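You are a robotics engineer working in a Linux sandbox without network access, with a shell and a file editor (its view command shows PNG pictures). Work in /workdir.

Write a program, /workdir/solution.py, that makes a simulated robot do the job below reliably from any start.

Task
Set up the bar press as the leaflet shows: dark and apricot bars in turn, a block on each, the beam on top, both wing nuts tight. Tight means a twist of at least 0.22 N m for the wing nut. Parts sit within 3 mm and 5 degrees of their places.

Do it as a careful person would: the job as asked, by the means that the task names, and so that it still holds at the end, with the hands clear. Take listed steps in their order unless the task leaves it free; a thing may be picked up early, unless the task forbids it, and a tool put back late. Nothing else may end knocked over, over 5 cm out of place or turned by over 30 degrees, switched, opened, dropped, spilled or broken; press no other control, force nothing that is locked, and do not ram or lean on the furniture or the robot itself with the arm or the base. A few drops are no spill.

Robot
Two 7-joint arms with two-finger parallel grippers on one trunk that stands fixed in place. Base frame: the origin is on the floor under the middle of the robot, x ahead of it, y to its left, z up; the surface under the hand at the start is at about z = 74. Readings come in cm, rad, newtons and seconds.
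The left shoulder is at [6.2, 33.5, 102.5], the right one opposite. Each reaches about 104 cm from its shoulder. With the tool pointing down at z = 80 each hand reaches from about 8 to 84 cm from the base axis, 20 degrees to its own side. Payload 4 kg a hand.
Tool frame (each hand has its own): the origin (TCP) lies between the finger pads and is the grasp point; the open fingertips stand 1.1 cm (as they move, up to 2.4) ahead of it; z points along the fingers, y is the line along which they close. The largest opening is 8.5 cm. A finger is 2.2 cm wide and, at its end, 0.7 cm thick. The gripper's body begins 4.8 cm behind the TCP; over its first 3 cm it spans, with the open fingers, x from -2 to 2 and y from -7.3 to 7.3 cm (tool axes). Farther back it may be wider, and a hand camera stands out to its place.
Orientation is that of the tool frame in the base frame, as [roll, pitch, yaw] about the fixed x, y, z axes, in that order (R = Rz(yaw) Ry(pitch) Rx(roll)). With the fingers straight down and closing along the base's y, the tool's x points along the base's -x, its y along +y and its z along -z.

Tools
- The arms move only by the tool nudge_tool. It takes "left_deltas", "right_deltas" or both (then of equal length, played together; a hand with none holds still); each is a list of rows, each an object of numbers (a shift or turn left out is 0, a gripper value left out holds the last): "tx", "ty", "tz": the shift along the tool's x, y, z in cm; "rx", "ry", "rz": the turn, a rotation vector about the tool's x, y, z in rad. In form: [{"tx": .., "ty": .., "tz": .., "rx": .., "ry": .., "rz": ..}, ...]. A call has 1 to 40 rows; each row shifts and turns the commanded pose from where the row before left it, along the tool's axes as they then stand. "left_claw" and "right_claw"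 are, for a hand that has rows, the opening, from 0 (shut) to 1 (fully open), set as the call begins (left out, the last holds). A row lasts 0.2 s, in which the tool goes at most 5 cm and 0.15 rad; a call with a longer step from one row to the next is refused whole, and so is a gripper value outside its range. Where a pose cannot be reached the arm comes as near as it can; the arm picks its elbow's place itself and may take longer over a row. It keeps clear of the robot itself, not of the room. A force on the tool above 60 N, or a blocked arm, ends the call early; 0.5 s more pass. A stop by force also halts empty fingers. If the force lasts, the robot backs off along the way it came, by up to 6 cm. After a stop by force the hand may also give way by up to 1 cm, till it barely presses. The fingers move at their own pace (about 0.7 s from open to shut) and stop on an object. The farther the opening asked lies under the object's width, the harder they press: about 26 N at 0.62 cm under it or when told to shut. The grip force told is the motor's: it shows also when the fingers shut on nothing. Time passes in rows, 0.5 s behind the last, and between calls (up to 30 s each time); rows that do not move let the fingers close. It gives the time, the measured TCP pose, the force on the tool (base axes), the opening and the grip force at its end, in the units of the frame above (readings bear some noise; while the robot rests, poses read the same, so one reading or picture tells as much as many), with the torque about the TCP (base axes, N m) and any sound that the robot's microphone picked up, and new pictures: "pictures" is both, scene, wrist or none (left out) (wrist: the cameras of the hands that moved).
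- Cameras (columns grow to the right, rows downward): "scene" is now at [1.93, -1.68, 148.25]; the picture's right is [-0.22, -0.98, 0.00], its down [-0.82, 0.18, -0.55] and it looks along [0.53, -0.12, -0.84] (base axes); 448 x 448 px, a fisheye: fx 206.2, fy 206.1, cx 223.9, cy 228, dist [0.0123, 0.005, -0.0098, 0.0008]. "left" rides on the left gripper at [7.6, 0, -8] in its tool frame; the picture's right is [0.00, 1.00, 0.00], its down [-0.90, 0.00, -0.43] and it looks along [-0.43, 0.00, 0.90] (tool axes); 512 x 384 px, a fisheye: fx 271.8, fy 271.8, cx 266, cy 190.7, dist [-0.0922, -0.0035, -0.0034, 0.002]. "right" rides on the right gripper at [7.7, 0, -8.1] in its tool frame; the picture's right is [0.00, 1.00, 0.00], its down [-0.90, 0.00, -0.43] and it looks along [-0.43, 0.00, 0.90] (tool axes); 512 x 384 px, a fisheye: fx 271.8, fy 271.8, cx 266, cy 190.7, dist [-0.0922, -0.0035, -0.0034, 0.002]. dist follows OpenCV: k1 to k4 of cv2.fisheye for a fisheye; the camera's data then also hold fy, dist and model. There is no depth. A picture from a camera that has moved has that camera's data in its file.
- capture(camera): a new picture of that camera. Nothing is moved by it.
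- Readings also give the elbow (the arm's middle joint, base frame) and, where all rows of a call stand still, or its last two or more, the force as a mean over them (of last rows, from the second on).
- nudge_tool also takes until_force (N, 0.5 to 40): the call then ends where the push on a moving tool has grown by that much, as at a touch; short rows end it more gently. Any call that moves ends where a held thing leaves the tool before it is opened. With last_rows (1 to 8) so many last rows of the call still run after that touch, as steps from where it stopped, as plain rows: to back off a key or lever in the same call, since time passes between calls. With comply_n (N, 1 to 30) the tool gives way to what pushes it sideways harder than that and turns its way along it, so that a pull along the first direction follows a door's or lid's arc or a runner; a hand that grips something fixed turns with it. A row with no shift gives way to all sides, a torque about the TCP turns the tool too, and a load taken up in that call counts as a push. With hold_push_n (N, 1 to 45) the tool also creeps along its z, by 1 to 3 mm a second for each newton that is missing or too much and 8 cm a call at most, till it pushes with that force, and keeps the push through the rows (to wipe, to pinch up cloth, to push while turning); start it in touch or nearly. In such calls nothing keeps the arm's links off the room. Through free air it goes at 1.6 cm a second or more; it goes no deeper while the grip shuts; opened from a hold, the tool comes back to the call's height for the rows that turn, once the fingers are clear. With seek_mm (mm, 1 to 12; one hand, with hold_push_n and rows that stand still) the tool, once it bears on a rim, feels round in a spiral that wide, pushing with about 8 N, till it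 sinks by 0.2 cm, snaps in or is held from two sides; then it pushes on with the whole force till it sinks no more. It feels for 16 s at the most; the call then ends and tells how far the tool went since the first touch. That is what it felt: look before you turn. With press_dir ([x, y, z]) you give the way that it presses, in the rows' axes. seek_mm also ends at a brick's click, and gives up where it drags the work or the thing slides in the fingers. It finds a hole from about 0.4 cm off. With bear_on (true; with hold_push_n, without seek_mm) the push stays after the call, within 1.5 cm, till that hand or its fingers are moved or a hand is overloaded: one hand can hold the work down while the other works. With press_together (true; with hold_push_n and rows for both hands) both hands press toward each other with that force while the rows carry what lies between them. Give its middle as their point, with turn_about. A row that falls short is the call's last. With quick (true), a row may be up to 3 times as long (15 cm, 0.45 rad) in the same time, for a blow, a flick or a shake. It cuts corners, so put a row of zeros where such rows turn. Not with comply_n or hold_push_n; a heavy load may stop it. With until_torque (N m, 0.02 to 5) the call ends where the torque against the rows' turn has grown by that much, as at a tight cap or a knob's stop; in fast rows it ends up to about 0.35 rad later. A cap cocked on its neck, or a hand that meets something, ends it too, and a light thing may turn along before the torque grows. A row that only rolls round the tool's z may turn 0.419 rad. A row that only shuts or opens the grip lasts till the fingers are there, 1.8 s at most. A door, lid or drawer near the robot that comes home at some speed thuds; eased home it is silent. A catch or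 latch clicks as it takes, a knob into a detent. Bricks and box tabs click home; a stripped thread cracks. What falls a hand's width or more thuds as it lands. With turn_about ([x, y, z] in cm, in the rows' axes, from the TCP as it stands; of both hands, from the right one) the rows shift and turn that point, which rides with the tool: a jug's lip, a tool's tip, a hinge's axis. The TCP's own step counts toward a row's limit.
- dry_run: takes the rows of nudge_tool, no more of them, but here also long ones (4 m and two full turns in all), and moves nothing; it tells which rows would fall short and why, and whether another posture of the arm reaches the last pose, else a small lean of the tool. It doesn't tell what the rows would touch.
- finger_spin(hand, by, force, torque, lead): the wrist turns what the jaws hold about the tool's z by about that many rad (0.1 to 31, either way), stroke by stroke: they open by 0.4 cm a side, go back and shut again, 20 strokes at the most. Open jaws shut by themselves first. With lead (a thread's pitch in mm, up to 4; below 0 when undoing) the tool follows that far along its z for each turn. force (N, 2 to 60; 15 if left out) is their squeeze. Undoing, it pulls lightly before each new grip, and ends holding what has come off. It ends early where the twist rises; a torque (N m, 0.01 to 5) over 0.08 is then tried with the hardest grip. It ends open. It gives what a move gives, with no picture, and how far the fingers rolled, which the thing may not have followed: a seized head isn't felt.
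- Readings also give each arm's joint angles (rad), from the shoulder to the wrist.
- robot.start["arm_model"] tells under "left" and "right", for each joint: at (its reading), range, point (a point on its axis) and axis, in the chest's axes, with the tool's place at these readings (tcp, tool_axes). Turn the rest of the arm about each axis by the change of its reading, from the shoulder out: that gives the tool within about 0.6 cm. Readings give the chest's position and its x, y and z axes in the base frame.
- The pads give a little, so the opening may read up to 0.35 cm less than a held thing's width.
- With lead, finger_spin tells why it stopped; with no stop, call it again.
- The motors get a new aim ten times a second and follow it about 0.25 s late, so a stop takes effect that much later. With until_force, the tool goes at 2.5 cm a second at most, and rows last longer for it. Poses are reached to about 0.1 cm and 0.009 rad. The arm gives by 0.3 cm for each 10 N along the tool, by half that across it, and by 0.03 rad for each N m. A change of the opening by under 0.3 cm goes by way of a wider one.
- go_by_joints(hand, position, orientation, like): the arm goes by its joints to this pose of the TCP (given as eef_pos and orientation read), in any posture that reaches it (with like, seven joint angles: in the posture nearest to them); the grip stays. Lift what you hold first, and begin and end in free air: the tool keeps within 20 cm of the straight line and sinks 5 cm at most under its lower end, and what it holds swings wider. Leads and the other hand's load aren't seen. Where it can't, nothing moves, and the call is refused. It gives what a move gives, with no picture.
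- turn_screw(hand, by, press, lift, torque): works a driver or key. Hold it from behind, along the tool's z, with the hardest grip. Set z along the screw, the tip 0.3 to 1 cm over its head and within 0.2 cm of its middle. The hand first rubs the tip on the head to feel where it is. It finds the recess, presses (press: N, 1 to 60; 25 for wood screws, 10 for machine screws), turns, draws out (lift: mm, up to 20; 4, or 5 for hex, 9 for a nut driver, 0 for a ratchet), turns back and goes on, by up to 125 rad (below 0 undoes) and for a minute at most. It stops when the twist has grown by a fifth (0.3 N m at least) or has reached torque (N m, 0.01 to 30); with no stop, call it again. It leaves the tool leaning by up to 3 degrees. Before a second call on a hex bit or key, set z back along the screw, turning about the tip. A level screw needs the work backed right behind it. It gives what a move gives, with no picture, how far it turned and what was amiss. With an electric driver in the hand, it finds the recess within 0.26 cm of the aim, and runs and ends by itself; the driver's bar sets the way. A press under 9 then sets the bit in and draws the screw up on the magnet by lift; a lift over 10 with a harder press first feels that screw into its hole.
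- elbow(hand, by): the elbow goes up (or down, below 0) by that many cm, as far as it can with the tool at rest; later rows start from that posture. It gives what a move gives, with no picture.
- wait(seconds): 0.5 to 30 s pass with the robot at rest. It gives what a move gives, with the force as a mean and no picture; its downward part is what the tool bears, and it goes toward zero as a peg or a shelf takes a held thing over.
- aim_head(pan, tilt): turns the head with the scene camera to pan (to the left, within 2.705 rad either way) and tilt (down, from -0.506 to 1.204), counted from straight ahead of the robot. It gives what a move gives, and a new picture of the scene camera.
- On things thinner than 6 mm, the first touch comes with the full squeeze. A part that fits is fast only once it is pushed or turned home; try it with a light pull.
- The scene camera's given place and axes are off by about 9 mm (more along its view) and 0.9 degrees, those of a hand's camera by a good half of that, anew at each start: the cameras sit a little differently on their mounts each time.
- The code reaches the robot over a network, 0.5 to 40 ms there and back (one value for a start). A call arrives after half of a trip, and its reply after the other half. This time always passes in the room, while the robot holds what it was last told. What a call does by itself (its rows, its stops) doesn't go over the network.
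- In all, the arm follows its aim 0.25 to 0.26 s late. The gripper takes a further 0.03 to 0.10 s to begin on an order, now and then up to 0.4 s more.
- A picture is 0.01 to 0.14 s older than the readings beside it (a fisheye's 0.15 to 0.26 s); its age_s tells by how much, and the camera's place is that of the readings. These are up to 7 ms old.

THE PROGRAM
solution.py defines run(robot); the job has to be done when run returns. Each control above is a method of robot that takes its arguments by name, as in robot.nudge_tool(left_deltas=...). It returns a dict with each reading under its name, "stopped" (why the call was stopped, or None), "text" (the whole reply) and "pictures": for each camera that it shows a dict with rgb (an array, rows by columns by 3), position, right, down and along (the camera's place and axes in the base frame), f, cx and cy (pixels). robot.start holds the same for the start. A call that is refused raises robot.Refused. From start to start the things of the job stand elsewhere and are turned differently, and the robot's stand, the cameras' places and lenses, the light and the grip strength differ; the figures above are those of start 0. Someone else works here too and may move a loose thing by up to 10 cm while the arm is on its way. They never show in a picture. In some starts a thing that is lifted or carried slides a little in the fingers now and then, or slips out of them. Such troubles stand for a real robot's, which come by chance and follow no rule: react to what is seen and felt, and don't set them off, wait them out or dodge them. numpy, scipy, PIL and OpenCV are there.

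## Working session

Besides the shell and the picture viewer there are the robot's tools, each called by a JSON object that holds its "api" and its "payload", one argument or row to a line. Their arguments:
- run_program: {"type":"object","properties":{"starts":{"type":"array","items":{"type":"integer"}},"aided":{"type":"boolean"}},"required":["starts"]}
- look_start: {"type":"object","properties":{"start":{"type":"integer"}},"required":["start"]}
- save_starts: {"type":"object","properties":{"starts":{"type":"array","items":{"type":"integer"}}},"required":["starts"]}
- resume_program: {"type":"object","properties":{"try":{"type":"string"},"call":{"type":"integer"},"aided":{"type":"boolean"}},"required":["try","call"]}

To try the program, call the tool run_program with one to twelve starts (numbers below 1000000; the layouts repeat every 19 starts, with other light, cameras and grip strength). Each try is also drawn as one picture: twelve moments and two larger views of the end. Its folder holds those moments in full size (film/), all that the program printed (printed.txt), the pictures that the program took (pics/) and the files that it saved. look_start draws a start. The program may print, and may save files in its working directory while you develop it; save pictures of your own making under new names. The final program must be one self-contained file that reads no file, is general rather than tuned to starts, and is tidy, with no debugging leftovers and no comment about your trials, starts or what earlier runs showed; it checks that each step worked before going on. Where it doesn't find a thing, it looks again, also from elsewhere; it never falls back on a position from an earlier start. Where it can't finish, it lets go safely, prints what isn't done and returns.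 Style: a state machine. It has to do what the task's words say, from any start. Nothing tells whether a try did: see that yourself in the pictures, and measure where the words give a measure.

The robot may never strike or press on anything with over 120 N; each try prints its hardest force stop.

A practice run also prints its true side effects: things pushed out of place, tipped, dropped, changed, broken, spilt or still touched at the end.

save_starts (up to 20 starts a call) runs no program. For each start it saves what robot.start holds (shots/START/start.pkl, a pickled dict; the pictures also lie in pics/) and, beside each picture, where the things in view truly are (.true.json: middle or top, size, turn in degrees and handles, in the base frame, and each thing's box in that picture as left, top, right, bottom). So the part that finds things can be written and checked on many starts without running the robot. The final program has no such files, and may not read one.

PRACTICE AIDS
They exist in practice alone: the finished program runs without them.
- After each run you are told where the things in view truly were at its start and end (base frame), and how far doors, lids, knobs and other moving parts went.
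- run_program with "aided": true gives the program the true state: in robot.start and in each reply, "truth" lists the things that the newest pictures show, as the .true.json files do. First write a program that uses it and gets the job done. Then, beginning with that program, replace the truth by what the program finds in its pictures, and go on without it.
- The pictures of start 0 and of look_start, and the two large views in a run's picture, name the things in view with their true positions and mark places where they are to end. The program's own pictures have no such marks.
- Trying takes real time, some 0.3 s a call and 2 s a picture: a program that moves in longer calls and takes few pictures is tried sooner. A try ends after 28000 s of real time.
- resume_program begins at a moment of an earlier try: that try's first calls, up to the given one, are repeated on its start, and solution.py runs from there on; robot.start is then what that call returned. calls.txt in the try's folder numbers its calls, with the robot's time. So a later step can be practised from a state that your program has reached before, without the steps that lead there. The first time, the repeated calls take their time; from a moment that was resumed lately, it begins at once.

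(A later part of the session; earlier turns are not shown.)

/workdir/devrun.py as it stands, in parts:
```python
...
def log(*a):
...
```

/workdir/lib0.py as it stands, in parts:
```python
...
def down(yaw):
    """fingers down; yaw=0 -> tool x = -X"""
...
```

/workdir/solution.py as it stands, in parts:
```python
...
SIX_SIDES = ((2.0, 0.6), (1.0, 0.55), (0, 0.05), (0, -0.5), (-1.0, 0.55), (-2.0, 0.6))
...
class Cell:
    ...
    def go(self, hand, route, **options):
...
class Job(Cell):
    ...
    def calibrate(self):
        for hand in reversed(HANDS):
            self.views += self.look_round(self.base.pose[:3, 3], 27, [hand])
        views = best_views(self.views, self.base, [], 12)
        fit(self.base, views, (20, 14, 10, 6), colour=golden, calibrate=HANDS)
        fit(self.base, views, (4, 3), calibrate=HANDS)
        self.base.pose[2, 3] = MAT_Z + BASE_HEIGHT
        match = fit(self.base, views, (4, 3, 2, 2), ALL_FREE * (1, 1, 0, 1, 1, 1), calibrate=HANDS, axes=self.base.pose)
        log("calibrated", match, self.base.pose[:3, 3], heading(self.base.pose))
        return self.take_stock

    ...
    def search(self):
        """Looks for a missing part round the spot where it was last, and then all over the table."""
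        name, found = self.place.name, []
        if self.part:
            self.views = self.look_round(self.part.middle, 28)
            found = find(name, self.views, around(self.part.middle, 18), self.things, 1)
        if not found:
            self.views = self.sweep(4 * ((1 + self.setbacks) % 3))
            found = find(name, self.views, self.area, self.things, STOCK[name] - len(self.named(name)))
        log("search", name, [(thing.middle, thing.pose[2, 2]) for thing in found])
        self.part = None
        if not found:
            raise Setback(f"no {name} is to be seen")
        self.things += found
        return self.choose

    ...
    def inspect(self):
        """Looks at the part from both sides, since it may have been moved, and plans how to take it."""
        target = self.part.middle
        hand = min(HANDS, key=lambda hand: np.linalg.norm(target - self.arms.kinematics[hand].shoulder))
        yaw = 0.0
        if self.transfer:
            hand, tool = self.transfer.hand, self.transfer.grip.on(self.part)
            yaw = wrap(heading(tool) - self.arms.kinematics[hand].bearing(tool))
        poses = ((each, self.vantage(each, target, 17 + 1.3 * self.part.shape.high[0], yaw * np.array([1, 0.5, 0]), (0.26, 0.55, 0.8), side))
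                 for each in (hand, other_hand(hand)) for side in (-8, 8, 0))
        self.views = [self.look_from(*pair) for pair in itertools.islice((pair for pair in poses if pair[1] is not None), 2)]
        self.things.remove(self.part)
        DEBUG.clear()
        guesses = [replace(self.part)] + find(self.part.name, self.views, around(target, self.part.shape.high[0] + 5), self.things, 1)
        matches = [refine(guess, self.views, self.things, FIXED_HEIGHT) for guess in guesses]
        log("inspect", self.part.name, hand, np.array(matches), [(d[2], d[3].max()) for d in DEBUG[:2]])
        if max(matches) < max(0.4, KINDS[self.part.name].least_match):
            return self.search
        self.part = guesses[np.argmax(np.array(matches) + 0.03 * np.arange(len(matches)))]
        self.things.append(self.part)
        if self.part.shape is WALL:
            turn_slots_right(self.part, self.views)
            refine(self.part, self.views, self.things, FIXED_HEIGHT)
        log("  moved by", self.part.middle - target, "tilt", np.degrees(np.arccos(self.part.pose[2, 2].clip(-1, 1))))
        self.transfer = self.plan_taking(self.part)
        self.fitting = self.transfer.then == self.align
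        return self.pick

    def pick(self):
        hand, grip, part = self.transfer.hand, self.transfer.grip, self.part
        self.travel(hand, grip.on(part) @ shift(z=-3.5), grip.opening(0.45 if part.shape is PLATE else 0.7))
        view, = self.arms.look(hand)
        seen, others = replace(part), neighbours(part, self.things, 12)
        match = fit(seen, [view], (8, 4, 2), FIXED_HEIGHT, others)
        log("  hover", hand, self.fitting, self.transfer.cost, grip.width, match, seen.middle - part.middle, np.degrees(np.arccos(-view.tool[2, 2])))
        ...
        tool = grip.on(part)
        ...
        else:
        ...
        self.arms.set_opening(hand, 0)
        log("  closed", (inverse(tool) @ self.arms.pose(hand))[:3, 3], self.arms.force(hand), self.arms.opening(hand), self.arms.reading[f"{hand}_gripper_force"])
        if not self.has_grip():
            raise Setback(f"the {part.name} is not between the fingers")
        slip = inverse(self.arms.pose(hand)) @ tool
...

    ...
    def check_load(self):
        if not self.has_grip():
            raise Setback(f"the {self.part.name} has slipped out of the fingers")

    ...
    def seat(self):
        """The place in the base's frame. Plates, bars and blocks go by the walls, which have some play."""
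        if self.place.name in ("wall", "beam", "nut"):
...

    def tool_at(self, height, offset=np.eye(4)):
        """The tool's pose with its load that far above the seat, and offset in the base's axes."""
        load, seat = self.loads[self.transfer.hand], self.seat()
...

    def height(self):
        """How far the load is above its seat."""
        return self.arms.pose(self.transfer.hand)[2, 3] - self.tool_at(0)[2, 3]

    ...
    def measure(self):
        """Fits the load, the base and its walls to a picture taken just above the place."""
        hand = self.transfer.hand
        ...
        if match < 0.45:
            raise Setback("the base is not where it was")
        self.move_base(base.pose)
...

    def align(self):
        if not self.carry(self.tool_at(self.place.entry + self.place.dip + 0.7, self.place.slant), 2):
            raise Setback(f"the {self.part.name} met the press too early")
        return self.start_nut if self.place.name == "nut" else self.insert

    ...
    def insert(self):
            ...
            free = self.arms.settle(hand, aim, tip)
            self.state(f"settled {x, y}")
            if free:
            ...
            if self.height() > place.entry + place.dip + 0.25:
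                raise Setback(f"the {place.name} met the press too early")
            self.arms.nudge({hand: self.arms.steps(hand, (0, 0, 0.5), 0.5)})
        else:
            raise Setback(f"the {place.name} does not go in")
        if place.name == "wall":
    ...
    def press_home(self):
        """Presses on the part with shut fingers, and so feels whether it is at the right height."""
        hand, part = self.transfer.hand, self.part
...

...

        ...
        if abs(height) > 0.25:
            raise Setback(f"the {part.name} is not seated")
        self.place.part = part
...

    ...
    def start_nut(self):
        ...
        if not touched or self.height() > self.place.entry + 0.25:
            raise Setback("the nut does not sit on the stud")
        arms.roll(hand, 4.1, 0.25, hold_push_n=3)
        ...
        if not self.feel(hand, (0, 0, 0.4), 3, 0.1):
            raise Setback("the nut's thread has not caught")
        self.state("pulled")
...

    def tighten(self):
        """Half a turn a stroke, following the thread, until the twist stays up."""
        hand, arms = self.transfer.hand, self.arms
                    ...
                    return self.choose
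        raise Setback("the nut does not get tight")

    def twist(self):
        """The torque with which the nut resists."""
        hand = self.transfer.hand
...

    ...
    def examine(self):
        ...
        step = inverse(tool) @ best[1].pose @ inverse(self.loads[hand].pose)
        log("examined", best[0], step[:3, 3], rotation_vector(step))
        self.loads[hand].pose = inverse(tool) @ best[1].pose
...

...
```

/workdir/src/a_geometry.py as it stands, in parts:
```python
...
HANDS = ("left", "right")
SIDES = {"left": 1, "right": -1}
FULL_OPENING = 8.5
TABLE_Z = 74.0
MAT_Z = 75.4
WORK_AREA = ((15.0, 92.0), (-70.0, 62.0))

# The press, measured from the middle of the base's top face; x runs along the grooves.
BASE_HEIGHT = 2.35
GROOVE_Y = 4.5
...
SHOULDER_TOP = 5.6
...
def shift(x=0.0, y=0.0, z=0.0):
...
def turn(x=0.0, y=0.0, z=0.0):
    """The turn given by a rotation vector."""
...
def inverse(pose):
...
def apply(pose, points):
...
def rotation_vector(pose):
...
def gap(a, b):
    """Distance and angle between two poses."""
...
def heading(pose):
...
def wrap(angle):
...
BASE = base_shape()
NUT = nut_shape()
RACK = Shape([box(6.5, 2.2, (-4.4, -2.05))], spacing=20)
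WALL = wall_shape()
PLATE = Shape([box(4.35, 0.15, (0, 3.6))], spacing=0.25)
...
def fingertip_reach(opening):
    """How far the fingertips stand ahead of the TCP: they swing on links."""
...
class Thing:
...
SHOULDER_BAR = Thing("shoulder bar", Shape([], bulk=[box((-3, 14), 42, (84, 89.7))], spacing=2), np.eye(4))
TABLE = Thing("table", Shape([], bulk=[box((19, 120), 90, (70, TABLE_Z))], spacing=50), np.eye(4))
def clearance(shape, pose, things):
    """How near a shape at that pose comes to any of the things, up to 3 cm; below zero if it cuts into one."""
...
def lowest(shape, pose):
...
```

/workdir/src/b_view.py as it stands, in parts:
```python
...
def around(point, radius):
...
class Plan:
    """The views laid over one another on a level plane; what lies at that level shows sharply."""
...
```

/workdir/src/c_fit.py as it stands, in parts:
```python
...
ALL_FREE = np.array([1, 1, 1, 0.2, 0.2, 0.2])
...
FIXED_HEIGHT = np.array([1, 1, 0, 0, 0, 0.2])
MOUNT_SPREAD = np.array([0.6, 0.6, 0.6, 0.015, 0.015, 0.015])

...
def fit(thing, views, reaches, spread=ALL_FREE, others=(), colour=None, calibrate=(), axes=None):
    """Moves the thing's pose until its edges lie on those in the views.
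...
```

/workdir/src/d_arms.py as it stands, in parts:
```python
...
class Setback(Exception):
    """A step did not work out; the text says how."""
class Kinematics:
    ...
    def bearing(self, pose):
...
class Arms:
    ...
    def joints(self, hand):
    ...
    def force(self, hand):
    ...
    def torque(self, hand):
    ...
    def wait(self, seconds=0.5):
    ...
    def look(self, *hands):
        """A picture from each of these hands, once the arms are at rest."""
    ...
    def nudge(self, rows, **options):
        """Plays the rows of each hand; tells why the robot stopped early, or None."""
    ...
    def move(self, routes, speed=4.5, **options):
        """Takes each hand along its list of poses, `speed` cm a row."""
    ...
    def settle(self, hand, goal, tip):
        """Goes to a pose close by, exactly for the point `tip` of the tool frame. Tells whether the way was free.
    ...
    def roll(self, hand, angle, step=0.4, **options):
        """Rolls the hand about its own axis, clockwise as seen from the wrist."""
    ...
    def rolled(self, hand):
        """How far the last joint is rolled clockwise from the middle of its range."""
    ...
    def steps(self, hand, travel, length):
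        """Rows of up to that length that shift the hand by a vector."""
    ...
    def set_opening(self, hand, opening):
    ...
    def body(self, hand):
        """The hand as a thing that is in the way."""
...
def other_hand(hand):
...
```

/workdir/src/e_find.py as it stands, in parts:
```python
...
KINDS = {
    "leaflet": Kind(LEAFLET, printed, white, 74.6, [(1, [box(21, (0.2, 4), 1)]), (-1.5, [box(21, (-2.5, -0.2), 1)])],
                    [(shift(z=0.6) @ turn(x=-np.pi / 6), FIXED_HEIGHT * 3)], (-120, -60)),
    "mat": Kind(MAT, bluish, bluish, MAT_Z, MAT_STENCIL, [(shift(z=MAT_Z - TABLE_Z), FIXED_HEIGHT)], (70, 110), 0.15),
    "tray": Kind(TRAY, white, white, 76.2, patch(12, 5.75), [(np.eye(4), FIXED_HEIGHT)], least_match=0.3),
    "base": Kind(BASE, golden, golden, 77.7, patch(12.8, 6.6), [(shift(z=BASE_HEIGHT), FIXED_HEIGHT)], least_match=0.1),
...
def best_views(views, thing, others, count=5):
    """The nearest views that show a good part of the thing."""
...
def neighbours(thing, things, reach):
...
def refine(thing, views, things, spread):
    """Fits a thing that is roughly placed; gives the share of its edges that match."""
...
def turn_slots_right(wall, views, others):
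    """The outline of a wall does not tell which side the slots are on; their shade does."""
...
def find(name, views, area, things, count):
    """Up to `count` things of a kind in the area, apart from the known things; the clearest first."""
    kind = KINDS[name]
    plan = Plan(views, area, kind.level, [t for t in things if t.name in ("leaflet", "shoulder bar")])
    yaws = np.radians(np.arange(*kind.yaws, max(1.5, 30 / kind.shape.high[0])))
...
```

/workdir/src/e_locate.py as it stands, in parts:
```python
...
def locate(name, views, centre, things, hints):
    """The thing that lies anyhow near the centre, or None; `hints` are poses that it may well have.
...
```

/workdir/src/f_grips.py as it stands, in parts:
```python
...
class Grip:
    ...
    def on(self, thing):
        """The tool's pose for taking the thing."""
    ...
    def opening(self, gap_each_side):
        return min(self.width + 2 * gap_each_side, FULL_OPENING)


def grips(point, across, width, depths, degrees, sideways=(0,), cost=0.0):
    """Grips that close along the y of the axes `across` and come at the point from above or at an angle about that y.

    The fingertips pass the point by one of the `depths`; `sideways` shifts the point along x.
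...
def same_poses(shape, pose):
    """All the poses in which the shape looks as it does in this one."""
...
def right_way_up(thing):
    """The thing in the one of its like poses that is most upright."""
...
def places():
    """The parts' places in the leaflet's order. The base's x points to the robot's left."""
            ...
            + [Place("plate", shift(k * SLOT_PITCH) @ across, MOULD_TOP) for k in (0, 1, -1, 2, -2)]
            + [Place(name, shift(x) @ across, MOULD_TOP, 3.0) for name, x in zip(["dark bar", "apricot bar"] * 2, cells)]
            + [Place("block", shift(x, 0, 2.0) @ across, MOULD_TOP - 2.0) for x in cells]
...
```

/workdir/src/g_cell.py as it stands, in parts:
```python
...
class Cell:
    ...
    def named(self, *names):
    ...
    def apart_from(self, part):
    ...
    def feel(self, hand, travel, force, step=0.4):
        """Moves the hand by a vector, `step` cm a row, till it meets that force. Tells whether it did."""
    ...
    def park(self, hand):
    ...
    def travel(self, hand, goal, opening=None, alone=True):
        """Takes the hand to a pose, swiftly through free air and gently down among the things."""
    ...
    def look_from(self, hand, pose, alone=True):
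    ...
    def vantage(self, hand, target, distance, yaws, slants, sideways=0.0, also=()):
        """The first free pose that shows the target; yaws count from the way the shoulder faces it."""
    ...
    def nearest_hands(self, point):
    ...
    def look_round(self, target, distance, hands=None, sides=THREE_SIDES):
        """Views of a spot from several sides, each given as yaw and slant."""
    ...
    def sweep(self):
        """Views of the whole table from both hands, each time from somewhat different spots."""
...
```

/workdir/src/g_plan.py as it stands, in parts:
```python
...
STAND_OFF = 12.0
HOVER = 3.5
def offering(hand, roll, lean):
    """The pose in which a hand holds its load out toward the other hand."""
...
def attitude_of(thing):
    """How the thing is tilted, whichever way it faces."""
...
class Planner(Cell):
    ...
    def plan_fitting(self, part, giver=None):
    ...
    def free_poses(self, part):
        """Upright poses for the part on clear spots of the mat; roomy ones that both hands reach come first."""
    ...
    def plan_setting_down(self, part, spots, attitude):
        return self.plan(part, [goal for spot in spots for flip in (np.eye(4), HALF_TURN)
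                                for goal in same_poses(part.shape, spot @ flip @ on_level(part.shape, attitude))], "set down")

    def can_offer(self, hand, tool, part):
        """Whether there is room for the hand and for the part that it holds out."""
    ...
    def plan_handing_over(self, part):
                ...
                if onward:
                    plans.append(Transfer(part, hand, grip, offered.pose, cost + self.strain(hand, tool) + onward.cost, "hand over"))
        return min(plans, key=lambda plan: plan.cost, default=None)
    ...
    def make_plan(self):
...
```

```bash
cd /workdir; python - <<'P'
p='src/a_geometry.py'; s=open(p).read()
s=s.replace("MAT_Z = 75.4\n","MAT_Z = 75.4\nFREE_AIR_Z = 87.5\n")
open(p,'w').write(s)
P
cat > src/h_job.py <<'P'
# ---------------------------------------------------------------- the job

STOCK = {"wall": 2, "plate": 5, "beam": 1, "apricot bar": 2, "block": 4, "dark bar": 2, "nut": 2}
THREAD_PITCH = 0.125
TIGHT_TWIST = 0.34
PATIENCE = 110


class Job(Planner):
    """The state machine: each state is a method that gives the next one.

    survey > calibrate > take_stock > choose > inspect > pick > align > insert > press_home > choose ... > finish.
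    A nut goes align > start_nut > tighten. A part that lies awkwardly goes by set_down or hand_over.
    A setback leads to recover, and from there to search, restock, resight or give_up.
    """

    def __init__(self, robot):
        super().__init__(robot)
        self.places, self.views, self.area = places(), [], None
        self.origins, self.phantoms = {}, []
        self.patience, self.setbacks, self.misses = PATIENCE, 0, 0

    def step(self, state):
        """Runs one state. Each state uses up some of the patience for the present place, a setback more."""
        self.patience -= 1
        try:
            if self.patience == 0:
                raise Setback("this takes too many tries")
            return state()
        except (Setback, ArithmeticError, LookupError, ValueError) as setback:
            log("SETBACK", state.__name__, setback if isinstance(setback, Setback) else traceback.format_exc())
            print(f"Setback in {state.__name__}: {setback}.")
            self.setbacks += 1
            self.patience -= 5
            return self.recover if self.patience > -30 else None

    def open_places(self):
        return [place for place in self.places if place.part is None]

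    def fitted(self):
        return [place.part for place in self.places if place.part]

    def loose(self, name):
        return [thing for thing in self.named(name) if thing not in self.fitted()]

    # ------------------------------------------------------------ looking about

    def survey(self):
        self.things = [TABLE, SHOULDER_BAR]
        self.arms.mounts.update(self.arms.given_mounts)
        self.views = self.sweep()
        self.base = self.find_one("base", WORK_AREA)
        self.base.pose = shift(*self.base.pose[:2, 3], MAT_Z + BASE_HEIGHT) @ turn(z=heading(self.base.pose) % np.pi)
        views = best_views(self.views, self.base, [], 12)
        fit(self.base, views, (20, 14, 10, 6), FIXED_HEIGHT, colour=golden, calibrate=HANDS)
        fit(self.base, views, (4, 3, 2), FIXED_HEIGHT, calibrate=HANDS)
        behind = np.round(self.base.pose[:2, 3])[:, None] + ((6, 40), (-42, 42))
        self.things += find("leaflet", self.views, behind, self.things, 1)
        return self.calibrate

    def find_one(self, name, area):
        found = find(name, self.views, area, self.things, 1)
        if not found:
            raise Setback(f"the {name} is not to be seen")
        self.things += found
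        return found[0]

    def calibrate(self):
        """Corrects the places of the hand cameras, till all their views of the base agree."""
        for hand in reversed(HANDS):
            self.views += self.look_round(self.base.pose[:3, 3], 27, [hand])
        views = best_views(self.views, self.base, [], 12)
        fit(self.base, views, (20, 14, 10, 6), colour=golden, calibrate=HANDS)
        fit(self.base, views, (4, 3), calibrate=HANDS)
        self.base.pose[2, 3] = MAT_Z + BASE_HEIGHT
        match = fit(self.base, views, (4, 3, 2, 2), ALL_FREE * (1, 1, 0, 1, 1, 1), calibrate=HANDS, axes=self.base.pose)
        log("calibrated", match, self.base.pose[:3, 3], heading(self.base.pose))
        if match < 0.7:
            raise Setback("the views of the base do not agree")
        self.area = np.round(self.find_one("mat", WORK_AREA).pose[:2, 3])[:, None] + ((-20, 42), (-64, 48))
        self.things += find("tray", self.views, WORK_AREA, self.things, 1)
        return self.take_stock

    def take_stock(self):
        """Forgets the loose parts that the views do not show, and finds those that are missing."""
        racked = []
        for name, count in STOCK.items():
            for part in self.loose(name):
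                if refine(replace(part), self.views, self.apart_from(part), FIXED_HEIGHT) < 0.6 * KINDS[name].least_match:
                    log("forgotten", name, part.middle)
                    self.things.remove(part)
            found = find(name, self.views, self.area, self.things + self.phantoms, count - len(self.named(name)))
            self.things += found
            racked += [part for part in found if part.shape in (WALL, PLATE)]
            log(name, [thing.middle.round(1).tolist() for thing in found])
        self.things += [Thing("rack", RACK, part.pose @ shift(z=part.shape.high[2])) for part in racked]
        return self.choose

    # ------------------------------------------------------------ fetching a part

    def choose(self):
        if not self.open_places():
            return self.finish
        if self.place is not self.open_places()[0]:
            self.place, self.part, self.transfer = self.open_places()[0], None, None
            self.patience, self.setbacks, self.phantoms, self.failures = PATIENCE, 0, [], Counter()
        name = self.place.name
        parts = [self.part] if self.part in self.things else self.loose(name)
        if not parts or self.misses and len(self.named(name)) < STOCK[name]:
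            return self.search
        self.transfer = min(filter(None, map(self.plan_fitting, parts)), key=lambda plan: plan.cost, default=None)
        self.part, self.misses = self.transfer.thing if self.transfer else parts[0], 0
        return self.inspect

    def inspect(self):
        """Looks at the part from both sides, since it may have been moved, and plans how to take it."""
        part, name = self.part, self.part.name
        target = self.origins[name] = part.middle
        hands, yaw = self.nearest_hands(target), 0.0
        if self.transfer:
            hand, tool = self.transfer.hand, self.transfer.grip.on(part)
            hands, yaw = (hand, other_hand(hand)), wrap(heading(tool) - self.arms.kinematics[hand].bearing(tool))
        poses = ((hand, self.vantage(hand, target, 17 + 1.3 * part.shape.high[0], (yaw, yaw / 2, 0), (0.26, 0.55, 0.8, 0, -0.3), side))
                 for hand in hands for side in (-8, 8, 0))
        self.views = [self.look_from(*pair) for pair in itertools.islice((pair for pair in poses if pair[1] is not None), 2)]
        self.things.remove(part)
        guesses = [replace(part)] + find(name, self.views, around(target, part.shape.high[0] + 5), self.things, 1)
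        matches = [refine(guess, self.views, self.things, FIXED_HEIGHT) + 0.03 * rank for rank, guess in enumerate(guesses)]
        log("inspect", name, hands[0], np.array(matches), "moved by", guesses[np.argmax(matches)].middle - target)
        if max(matches) < 0.45:
            self.phantoms.append(part)
            raise Setback(f"the {name} is not where it was")
        return self.go_for(guesses[np.argmax(matches)])

    def go_for(self, part):
        self.part = part
        self.things.append(part)
        if part.shape is WALL:
            turn_slots_right(part, self.views, neighbours(part, self.things, 12))
            refine(part, self.views, self.things, FIXED_HEIGHT)
        self.make_plan()
        return self.pick

    def pick(self):
        hand, grip, part = self.transfer.hand, self.transfer.grip, self.part
        roomy = part.shape is not PLATE and clearance(grip.hand(0.7), shift(z=0.1) @ grip.on(part), self.things) > 0.1
        self.travel(hand, grip.on(part) @ shift(z=-HOVER), grip.opening(0.7 if roomy else 0.45))
        view, = self.arms.look(hand)
        seen, others = replace(part), neighbours(part, self.things, 12)
        match = fit(seen, [view], (8, 4, 2), FIXED_HEIGHT, others)
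        log("  hover", match, seen.middle - part.middle, roomy)
        if match < 0.3 or np.linalg.norm(seen.middle - part.middle) > 0.4:
            raise Setback(f"the {part.name} is not where it was")
        fit(part, self.views + [view], (4, 2, 2), FIXED_HEIGHT, others)
        self.loads[hand] = self.grasp(hand, grip, part)
        self.things.remove(part)
        if part.shape is NUT and part.middle[2] > self.base.pose[2, 3] + SHOULDER_TOP and self.is_threaded():
            self.arms.roll(hand, max(0, 1.6 - self.arms.rolled(hand)), 0.12, until_torque=0.25)
            return self.tighten
        caught = self.feel(hand, (0, 0, HOVER), 12, 0.5)
        self.check_load()
        if caught:
            self.let_go(self.held(hand).pose, 0.45)
            raise Setback(f"the {part.name} is caught on something")
        return self.examine if self.transfer.purpose == "hand over" else self.onward()

    def grasp(self, hand, grip, part):
        """Goes in from just behind the part and shuts the fingers on it. Gives the part in the tool's frame."""
        tool = grip.on(part)
        if part.shape is NUT or grip.width > 7:
            self.arms.settle(hand, tool @ shift(z=-2.2), np.zeros(3))
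        else:
            self.arms.move({hand: [tool @ shift(z=-2.2)]}, speed=0.5, until_force=6)
        to_ground = 0.25 * (part.shape is PLATE and grip.width > 1)
        self.feel(hand, ((tool - self.arms.pose(hand))[:3, 3] @ tool[:3, 2] + to_ground) * tool[:3, 2], 6, 0.4 - to_ground)
        log("  at grip", (inverse(tool) @ self.arms.pose(hand))[:3, 3], self.arms.force(hand), self.arms.reading["stopped"] or "")
        if gap(tool, self.arms.pose(hand))[0] > 0.5:
            raise Setback(f"the fingers met something before the {part.name}")
        self.arms.set_opening(hand, 0)
        log("  closed", (inverse(tool) @ self.arms.pose(hand))[:3, 3], self.arms.force(hand), self.arms.opening(hand), self.arms.reading[f"{hand}_gripper_force"])
        if not grip.spans(self.arms.opening(hand)):
            raise Setback(f"the {part.name} is not between the fingers")
        x, _, z = (inverse(self.arms.pose(hand)) @ tool)[:3, 3]
        return replace(part, pose=shift(x, 0, z) @ inverse(grip.pose))

    def onward(self):
        return {"fit": self.align, "set down": self.set_down, "hand over": self.hand_over}[self.transfer.purpose]

    def has_grip(self):
        return self.transfer.grip.spans(self.arms.opening(self.transfer.hand))

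    def check_load(self):
        if not self.has_grip():
            raise Setback(f"the {self.part.name} has slipped out of the fingers")

    def carry(self, goal):
        """Takes the load to a pose, with care over the last cm of the way down. Tells whether it got there freely."""
        hand = self.transfer.hand
        self.travel(hand, shift(z=2) @ goal)
        self.check_load()
        touched = self.feel(hand, (0, 0, -2), 4, 0.5)
        self.check_load()
        return not touched

    def let_go(self, pose, gap_each_side):
        """Opens the fingers and draws them back; the part is then taken to be at the pose."""
        hand = self.transfer.hand
        self.arms.set_opening(hand, self.transfer.grip.opening(gap_each_side))
        self.part = replace(self.loads.pop(hand), pose=pose)
        self.things.append(self.part)
        self.go(hand, [self.arms.pose(hand) @ shift(z=-3)], speed=1.5)

    def set_down(self):
        hand, goal = self.transfer.hand, self.transfer.goal
        self.carry(shift(z=-0.3) @ goal @ inverse(self.loads[hand].pose))
        log("  set down", (self.held(hand).pose - goal)[:3, 3], goal[:3, 3], goal[2, 2])
        self.let_go(goal, 0.7)
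        return self.choose if self.patience > 0 else self.finish

    def examine(self):
        """The free hand sees how the part sits in the fingers, and the way on is planned for that."""
        hand, other = self.transfer.hand, other_hand(self.transfer.hand)
        load = self.loads[hand]
        offers = [offering(hand, roll, lean) for lean in (0.8, 0.4) for roll in (0, np.pi, np.pi / 2, -np.pi / 2)]
        self.travel(hand, max(offers, key=lambda tool: self.can_offer(hand, tool, replace(load, pose=tool @ load.pose))))
        views, held, fingers = self.arms.look(hand), self.held(hand), self.arms.body(hand)
        for yaws in ((1.5, 1.2, 0.9), (2.4, 2.1, 1.8)):
            pose = self.vantage(other, held.middle, 22, SIDES[other] * np.array(yaws), (0.8, 0.6), also=[held, fingers])
            if pose is not None:
                views.append(self.look_from(other, pose, alone=False))
        self.park(other)
        self.check_load()
        guesses = [replace(load, pose=fingers.pose @ shift(x, 0, z) @ turn(y=pitch) @ load.pose)
                   for x, z, pitch in itertools.product((0, -0.6, 0.6), (0, 0.6), (0, -0.15, 0.15))]
        matches = [fit(guess, views, (9, 6, 4, 2, 2), IN_FINGERS, [fingers], axes=fingers.pose) for guess in guesses]
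        if max(matches) > 0.4:
            held = guesses[np.argmax(matches)]
        log("examined", len(views), max(matches), (inverse(fingers.pose) @ held.pose @ inverse(load.pose))[:3, 3], rotation_vector(inverse(fingers.pose) @ held.pose @ inverse(load.pose)))
        if held.shape is WALL:
            turn_slots_right(held, views, [fingers])
        load.pose = min(same_poses(load.shape, inverse(fingers.pose) @ held.pose), key=lambda pose: round(pose[2, 2], 3))
        self.part = self.held(hand)
        self.make_plan()
        return self.onward()

    def hand_over(self):
        giver, taker = self.transfer.hand, other_hand(self.transfer.hand)
        self.travel(giver, self.transfer.goal @ self.transfer.grip.pose)
        self.check_load()
        part, fingers = right_way_up(self.held(giver)), self.arms.body(giver)
        onward = self.plan_fitting(part, fingers)
        if not onward:
            raise Setback(f"the {taker} hand cannot take the {part.name} over")
        log("  taker", onward.cost, onward.grip.pose[:3, 3], onward.grip.pose[:3, 2], onward.grip.on(part)[:3, 2])
        self.travel(taker, onward.grip.on(part) @ shift(z=-STAND_OFF), onward.grip.opening(0.55), alone=False)
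        self.go(taker, [onward.grip.on(part) @ shift(z=-HOVER)], speed=2, until_force=6)
        match = fit(part, self.arms.look(taker), (6, 3, 2), ALL_FREE * 0.03, [fingers])
        log("  hover", match, part.middle - self.held(giver).middle)
        self.check_load()
        load = self.grasp(taker, onward.grip, part)
        self.arms.set_opening(giver, self.transfer.grip.opening(0.5))
        self.loads, self.transfer = {taker: load}, onward
        self.go(giver, [self.arms.pose(giver) @ shift(z=-STAND_OFF)], speed=1.5)
        self.check_load()
        return self.examine

    # ------------------------------------------------------------ fitting a part

    def seat(self):
        """The place in the base's frame. Plates, bars and blocks go by the walls, which have some play."""
        if self.place.name in ("wall", "beam", "nut"):
            return self.place.seat
        walls = [(inverse(self.base.pose) @ place.part.pose - place.seat)[:3, 3] for place in self.places[:2]]
        x, y, _ = np.mean(walls, axis=0)
        return shift(x, y) @ self.place.seat @ turn(z=(walls[1][0] - walls[0][0]) / (2 * GROOVE_Y))

    def tool_at(self, height, offset=np.eye(4)):
        """The tool's pose with its load that far above the seat, and offset in the base's axes."""
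        load, seat = self.loads[self.transfer.hand], self.seat()
        middle = shift(*seat[:3, 3])
        seats = same_poses(load.shape, self.base.pose @ shift(z=height) @ middle @ offset @ inverse(middle) @ seat)
        if load.shape is NUT:
            seats = [shift(*(seats[0] - self.transfer.goal)[:3, 3]) @ self.transfer.goal]
        return min(seats, key=lambda seat: gap(seat, self.transfer.goal)[1]) @ inverse(load.pose)

    def height(self):
        """How far the load is above its seat."""
        return self.held(self.transfer.hand).pose[2, 3] - (self.base.pose @ self.place.seat)[2, 3]

    def move_base(self, pose):
        for part in self.fitted():
            part.pose = pose @ inverse(self.base.pose) @ part.pose
        self.base.pose = pose

    def measure(self):
        """Fits the load, the base and its walls to a picture taken just above the place."""
        hand = self.transfer.hand
        view, = self.arms.look(hand)
        self.check_load()
        held, base = self.held(hand), replace(self.base)
        before = held.pose  # dev
        match = fit(held, [view], (6, 3, 2), np.array([0.01, 0.03, 0.01, 0, 0.001, 0.004]), axes=view.tool)
        log("  load", match, (inverse(view.tool) @ held.pose @ inverse(before) @ view.tool)[:3, 3] * 10, rotation_vector(inverse(view.tool) @ held.pose @ inverse(before) @ view.tool) * 1000)
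        if match < 0.33 and not self.setbacks:
            raise Setback(f"the {held.name} seems to have shifted in the fingers")
        self.loads[hand].pose = inverse(view.tool) @ held.pose
        match = fit(base, [view], (6, 3, 2), FIXED_HEIGHT * 0.03, self.fitted() + [held])
        log("  base", match, (inverse(self.base.pose) @ base.pose)[:3, 3] * 10, heading(inverse(self.base.pose) @ base.pose) * 1000)
        if match < 0.45:
            raise Setback("the base is not where it was")
        self.move_base(base.pose)
        for place in self.places[:2]:
            if place.part:
                place.part.pose = self.base.pose @ place.seat
                others = [part for part in self.fitted() if part is not place.part] + [held, self.base]
                fit(place.part, [view], (4, 2, 2), FIXED_HEIGHT * 0.05, others)
                log("  wall", (inverse(self.base.pose @ place.seat) @ place.part.pose)[:3, 3] * 10, heading(inverse(self.base.pose @ place.seat) @ place.part.pose) * 1000)

    def align(self):
        if not self.carry(self.tool_at(self.place.entry + self.place.dip + 0.7, self.place.slant)):
            raise Setback(f"the {self.part.name} met the press too early")
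        return self.start_nut if self.place.name == "nut" else self.insert

    def enter(self):
        """Tries the spots round the place one by one, till the load sinks in."""
        hand, place = self.transfer.hand, self.place
        rim = place.entry + place.dip
        for count, (x, y) in enumerate(place.probes):
            if count % 3 == 0:
                self.measure()
            leading = self.seat()[:3, 3] + (WALL.high[0] * (place.name == "wall"), 0, 0)
            tip = apply(inverse(self.tool_at(0)) @ self.base.pose, leading)
            if self.arms.settle(hand, self.tool_at(rim + 0.3, shift(x, y) @ place.slant), tip):
                log_state(f"settled {x, y}")
                self.feel(hand, (0, 0, -0.8), 2.5, 0.15)
            log_state("entered")
            self.check_load()
            if self.height() < rim - 0.3:
                return
            if self.height() > rim + 0.25:
                raise Setback(f"the {place.name} met the press too early")
            self.arms.nudge({hand: self.arms.steps(hand, (0, 0, 0.5), 0.5)})
        raise Setback(f"the {place.name} does not go in")

    def insert(self):
        """A wall goes in with one end first, slides to the groove's end, and is then set level and outward."""
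        hand, place = self.transfer.hand, self.place
        self.enter()
        if place.name == "wall":
            along = self.base.pose[:3, 0]
            self.feel(hand, 0.7 * along, 2.5, 0.1)
            log_state("slid")
            ahead = (self.held(hand).pose - self.tool_at(0) @ self.loads[hand].pose)[:3, 3]
            self.arms.move({hand: [shift(*ahead - 0.03 * along - (0, 0, 0.35)) @ self.tool_at(0)]}, speed=0.3, until_force=4)
            log_state("level")
        release = self.transfer.goal[2, 3] - (self.base.pose @ place.seat)[2, 3] if place.drop else -0.3
        self.feel(hand, (0, 0, release - self.height()), 5, 0.2)
        log_state("seated")
        if place.name == "wall":
            self.feel(hand, 0.25 * (self.base.pose @ place.seat)[:3, 1], 2.0, 0.1)
        self.let_go(self.base.pose @ self.seat(), 0.3)
        return self.press_home

    def press_home(self):
        """Presses on the part with shut fingers, and so feels whether it is at the right height."""
        hand, part = self.transfer.hand, self.part
        self.arms.set_opening(hand, 0)
        tips = np.array([(x, 0, fingertip_reach(0)) for x in (-1.1, 1.1)])
        top = apply(part.pose, (0, 0, part.shape.high[2]))[2]

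        def standing():
            return apply(self.arms.pose(hand), tips)[:, 2].min() - top

        self.feel(hand, (0, 0, -standing() - 0.5), 5, 0.3)
        height = standing()
        log("  pressed", height)
        if abs(height) > 0.25:
            raise Setback(f"the {part.name} is not seated")
        self.place.part = part
        self.go(hand, [shift(z=3) @ self.arms.pose(hand)], speed=1.5)
        return self.choose

    # ------------------------------------------------------------ the nuts

    def start_nut(self):
        hand, arms = self.transfer.hand, self.arms
        arms.roll(hand, -2.5 - arms.rolled(hand))
        self.transfer.goal = self.held(hand).pose
        self.measure()
        arms.settle(hand, self.tool_at(self.place.entry + 0.4), self.loads[hand].pose[:3, 3])
        log_state("settled")
        touched = self.feel(hand, (0, 0, -0.9), 2.5, 0.15)
        log_state("touched")
        self.check_load()
        if not touched or self.height() > self.place.entry + 0.25:
            raise Setback("the nut does not sit on the stud")
        arms.roll(hand, 4.1, 0.25, hold_push_n=3)
        log_state("turned")
        if not self.is_threaded():
            raise Setback("the nut's thread has not caught")
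        return self.tighten

    def is_threaded(self):
        """Tries the nut with a light pull."""
        holds = self.feel(self.transfer.hand, (0, 0, 0.4), 3, 0.1)
        self.check_load()
        return holds

    def twist(self):
        """The torque with which the nut resists."""
        hand = self.transfer.hand
        return -self.arms.torque(hand) @ self.arms.pose(hand)[:3, 2]

    def tighten(self):
        """Half a turn a stroke, following the thread, until the twist stays up."""
        hand, arms = self.transfer.hand, self.arms
        height, turned = self.height(), np.pi
        self.part = self.held(hand)
        del self.loads[hand]
        for _ in range(30):
            sink = np.clip(height, 0, THREAD_PITCH * turned / (2 * np.pi))
            height -= sink
            arms.set_opening(hand, 5.4)
            back = np.pi if arms.rolled(hand) > 0 else 0
            arms.nudge({hand: [{"tz": sink}] + [{"rz": -back / 8}] * 8})
            arms.set_opening(hand, 0)
            self.check_load()
            before = arms.pose(hand)
            stopped = arms.roll(hand, np.pi, 0.4 if height > 0.25 else 0.12, until_torque=0.25)
            turned = abs(rotation_vector(inverse(before) @ arms.pose(hand))[2])
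            log("  stroke", height, turned, bool(stopped), arms.opening(hand), arms.force(hand), arms.torque(hand), arms.joints(hand))
            for _ in range(10 if stopped or self.twist() > 0.12 else 0):
                arms.nudge({hand: [{"rz": 0.05}] + [{}] * 3})
                log("    twist", self.twist(), arms.opening(hand), arms.force(hand))
                if self.twist() > TIGHT_TWIST:
                    return self.leave_nut(height)
        raise Setback("the nut does not get tight")

    def leave_nut(self, height):
        hand = self.transfer.hand
        if height > 0.45:
            raise Setback("the nut is stuck above the beam")
        self.arms.set_opening(hand, 5.4)
        self.place.part = replace(self.part, pose=self.base.pose @ self.place.seat)
        self.things.append(self.place.part)
        self.go(hand, [self.arms.pose(hand) @ shift(z=-4)], speed=1.5)
        return self.choose

    # ------------------------------------------------------------ setbacks and the end

    def back_away(self, hand):
        if hand in self.loads:
            goal = shift(z=3) @ self.arms.pose(hand)
        else:
            goal = self.arms.pose(hand) @ shift(z=-3)
            if self.arms.opening(hand) > 0.1:
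                self.arms.set_opening(hand, self.arms.opening(hand) + 0.6)
        if self.arms.move({hand: [goal]}, speed=1.5):  # the first move after a slip ends at once
            self.go(hand, [goal], speed=1.5)

    def recover(self):
        """Backs away, and goes on from what the hands still hold."""
        self.arms.wait()
        if self.transfer:
            self.failures[self.transfer.hand, self.transfer.grip] += 0.5
        if self.loads and not self.has_grip():
            self.part, self.loads = self.held(self.transfer.hand), {}
            log("lost at", self.part.middle)
        for hand in sorted(self.busy, key=lambda hand: (hand in self.loads, hand)):
            self.back_away(hand)
        if self.patience <= 0:
            return self.give_up
        if self.place is None:
            return self.survey
        if self.place.part:
            return self.choose
        if self.loads:
            return self.resight
        return self.restock if self.setbacks % 4 == 3 or self.misses == 1 else self.search

    def resight(self):
        """The free hand sees anew where the base stands."""
        views = self.look_round(self.base.pose[:3, 3], 27, [other_hand(self.transfer.hand)])
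        guesses = [replace(self.base)] + find("base", views, around(self.base.middle, 26), self.named("mat"), 1)
        matches = [refine(guess, views, self.fitted(), FIXED_HEIGHT) for guess in guesses]
        log("resight", matches, [guess.middle - self.base.middle for guess in guesses])
        if max(matches) > 0.5:
            poses = same_poses(BASE, guesses[np.argmax(matches)].pose)
            self.move_base(min(poses, key=lambda pose: gap(pose, self.base.pose)[1]))
        return self.examine

    def restock(self):
        for hand in HANDS:
            self.park(hand)
        self.views = self.sweep()
        return self.take_stock

    def search(self):
        """Looks round the spot where the part was last, or farther off after a miss. It may lie anyhow."""
        name, angle = self.place.name, 2.4 * self.misses
        self.things, self.transfer = self.apart_from(self.part), None
        spot = self.part.middle if self.part else self.origins.get(name, self.base.middle)
        centre = np.r_[(spot[:2] + 13 * min(self.misses, 1) * np.array([np.cos(angle), np.sin(angle)])).clip(*self.area.T), MAT_Z + 2.6]
        self.views = self.look_round(centre, 24, sides=SIX_SIDES)
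        seats = {place: self.base.pose @ place.seat for place in self.open_places() if place.name == name}
        hints = [seat for seat in seats.values() if np.linalg.norm((seat[:3, 3] - centre)[:2]) < 10]
        if name == "nut":
            hints = [seat @ shift(z=z) @ turn(z=yaw) for seat in hints for z in (0.3, 0.9) for yaw in np.arange(0, np.pi, np.pi / 8)]
        hints += [thing.pose for thing in find(name, self.views, around(centre, 18), self.things, 1)]
        part = locate(name, self.views, centre, self.things, hints)
        self.misses = 0 if part else self.misses + 1
        if not part:
            raise Setback(f"no {name} is to be seen")
        for place, seat in seats.items():
            seated = any(np.all(np.array(gap(pose, seat)) < (0.5, 0.15)) for pose in same_poses(part.shape, part.pose))
            if seated and name not in ("wall", "nut") and self.failures[place] < 2:
                self.place, self.part = place, part
                return self.reach_seat
        return self.go_for(right_way_up(part))

    def reach_seat(self):
        """Brings a hand over a part that has fallen into its place."""
        self.failures[self.place] += 1
        self.part.pose = self.base.pose @ self.seat()
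        self.things.append(self.part)
        self.transfer = self.plan_fitting(replace(self.part, pose=shift(z=6) @ self.part.pose))
        if not self.transfer:
            raise Setback(f"no hand reaches the {self.part.name} in its place")
        self.travel(self.transfer.hand, self.transfer.goal @ self.transfer.grip.pose @ shift(z=-3), 0)
        return self.press_home

    def give_up(self):
        """Puts what the hand holds down on a clear spot of the mat, or else right where it is."""
        if not self.loads:
            return self.finish
        hand = self.transfer.hand
        self.part = self.held(hand)
        transfer = self.plan_setting_down(self.part, self.free_poses(self.part), attitude_of(self.part))
        if transfer and self.patience > -12:
            self.transfer = transfer
            return self.set_down
        self.feel(hand, (0, 0, TABLE_Z - lowest(self.part.shape, self.part.pose)), 4)
        self.let_go(self.held(hand).pose, 0.5)
        return self.finish

    def finish(self):
        for hand in HANDS:
            self.park(hand)

    def report(self):
        missing = Counter(place.name for place in self.open_places())
        if missing:
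            print("Not done: " + ", ".join(f"{count} x {name}" for name, count in missing.items()) + " not fitted.")
        else:
            print("The press is set up and both wing nuts are tight.")


def run(robot):
    job = Job(robot)
    state = job.survey
    while state:
        state = job.step(state)
    job.report()
P
python - <<'P'
p='/workdir/src/f_grips.py'; s=open(p).read()
s=s.replace('''        return min(self.width + 2 * gap_each_side, FULL_OPENING)
''','''        return min(self.width + 2 * gap_each_side, FULL_OPENING)

    def spans(self, opening):
        """Whether shut fingers that stand at this opening have the thing between them."""
        return -min(0.45, 0.6 * self.width) < opening - self.width < 0.25
''')
open(p,'w').write(s)
p='/workdir/src/c_fit.py'; s=open(p).read()
s=s.replace('''MOUNT_SPREAD =''','''IN_FINGERS = np.array([1, 0, 1, 0, 0.2, 0])
MOUNT_SPREAD =''')
open(p,'w').write(s)
p='/workdir/src/e_find.py'; s=open(p).read()
s=s.replace('''    kind = KINDS[name]
    plan = Plan(''','''    if count < 1:
        return []
    kind = KINDS[name]
    plan = Plan(''')
open(p,'w').write(s)
P
cat v/t10a.txt v/t10b.txt | cut -c1-200 | grep -v "^ *[0-9]*s"
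```

```text
13:2a plate
  locate plate 5 [(7, 1.39, 0.79, 2.0, 0.0, [56.8, 1.0, 79.6]), (0, 1.38, 0.79, 1.95, 0.0, [56.8, 1.0, 79.6]), (12, 1.38, 0.77, 2.01, 0.0, [56.8, 1.0, 79.6])]
13:5a plate
  locate plate 3 [(2, 1.45, 0.82, 2.09, 0.0, [56.8, 8.2, 79.6]), (4, 1.45, 0.82, 2.09, 0.0, [56.8, 8.2, 79.6]), (7, 1.45, 0.82, 2.1, 0.0, [56.8, 8.2, 79.6])]
  locate plate 0 [(1, 0.85, 0.31, 1.8, 0.0, [61.5, 24.3, 78.9]), (9, 0.72, 0.23, 1.64, 0.0, [61.5, 24.4, 78.5]), (2, 0.71, 0.21, 1.66, 0.0, [61.5, 24.4, 78.5])]
13:6h plate
  locate plate 3 [(4, 1.5, 0.79, 2.37, 0.0, [56.2, -6.3, 81.3]), (8, 1.5, 0.79, 2.37, 0.0, [56.2, -6.3, 81.3]), (7, 1.5, 0.79, 2.37, 0.0, [56.2, -6.3, 81.3])]
13:3h plate
  locate plate 4 [(9, 1.56, 0.83, 2.43, 0.0, [57.8, 5.4, 81.5]), (6, 1.56, 0.83, 2.43, 0.0, [57.8, 5.4, 81.5]), (14, 1.56, 0.83, 2.43, 0.0, [57.8, 5.4, 81.5])]
  locate plate 0 [(0, 1.38, 0.84, 1.81, 0.0, [56.6, -7.1, 79.7]), (3, 1.37, 0.83, 1.8, 0.0, [56.6, -7.1, 79.7]), (5, 1.37, 0.83, 1.8, 0.0, [56.6, -7.1, 79.7])]
13:16a nut
  locate nut 16 [(19, 1.2, 0.61, 1.95, 0.0, [56.8, -9.8, 86.9]), (18, 1.2, 0.61, 1.95, 0.0, [56.8, -9.8, 86.9]), (17, 1.19, 0.6, 1.94, 0.0, [56.8, -9.8, 86.9])]
13:17a nut
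  locate nut 16 [(12, 1.23, 0.66, 1.89, 0.0, [56.8, 11.8, 86.8]), (22, 1.09, 0.78, 1.87, 0.48, [47.2, 22.3, 75.2]), (17, 1.06, 0.69, 1.95, 0.43, [47.2, 22.1, 75.2])]
  locate nut 0 [(7, 1.1, 0.74, 1.92, 0.44, [47.2, 22.0, 75.2]), (5, 1.07, 0.77, 1.76, 0.47, [47.2, 21.9, 75.2]), (6, 1.05, 0.7, 1.96, 0.48, [47.2, 22.1, 75.2])]
15:4a plate
  locate plate 4 [(7, 1.37, 0.78, 1.97, 0.0, [46.8, -7.7, 79.6]), (13, 1.37, 0.78, 1.97, 0.0, [46.8, -7.7, 79.6]), (11, 1.37, 0.78, 1.96, 0.0, [46.8, -7.7, 79.6])]
15:5h plate
  locate plate 4 [(5, 1.61, 0.82, 2.62, 0.0, [47.8, 2.0, 81.5]), (6, 1.61, 0.82, 2.62, 0.0, [47.8, 2.0, 81.5]), (4, 1.61, 0.82, 2.62, 0.0, [47.8, 2.0, 81.5])]
18:11a block
  locate block 4 [(11, 1.34, 0.78, 1.89, 0.0, [57.2, 1.4, 82.3]), (14, 1.34, 0.77, 1.9, 0.0, [57.2, 1.4, 82.3]), (7, 1.34, 0.77, 1.9, 0.0, [57.2, 1.4, 82.3])]
18:14h block
  locate block 4 [(14, 1.26, 0.72, 1.81, 0.0, [56.7, -9.2, 82.2]), (7, 1.26, 0.72, 1.81, 0.0, [56.7, -9.2, 82.2]), (5, 1.26, 0.72, 1.81, 0.0, [56.7, -9.2, 82.2])]
  locate block 1 [(11, 0.71, 0.58, 0.89, 0.27, [57.7, -5.3, 78.7]), (8, 0.7, 0.59, 0.83, 0.27, [57.7, -5.3, 78.7]), (6, 0.68, 0.58, 0.81, 0.27, [57.7, -5.4, 78.7])]
18:13h block
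  locate block 5 [(14, 1.31, 0.81, 1.66, 0.0, [56.4, -1.8, 81.5]), (5, 1.31, 0.81, 1.64, 0.0, [56.4, -1.8, 81.5]), (8, 1.31, 0.81, 1.64, 0.0, [56.4, -1.8, 81.5])]
18:15h beam
  locate beam 1 [(1, 1.52, 0.78, 2.49, 0.0, [56.8, -4.0, 85.1]), (2, 1.52, 0.77, 2.48, 0.0, [56.8, -4.0, 85.1]), (5, 1.49, 0.76, 2.45, 0.0, [56.8, -4.1, 85.1])]
  locate beam 0 [(1, 0.69, 0.4, 0.97, 0.0, [76.3, -0.7, 78.6]), (5, 0.66, 0.37, 0.96, 0.0, [76.3, -1.0, 78.6]), (6, 0.66, 0.39, 1.16, 0.17, [75.8, -0.8, 77.7])]
18:16a nut
  locate nut 16 [(23, 1.19, 0.67, 1.78, 0.03, [56.8, -14.8, 86.8]), (20, 1.18, 0.67, 1.78, 0.03, [56.8, -14.8, 86.8]), (17, 1.18, 0.67, 1.78, 0.03, [56.8, -14.8, 86.8])]
```

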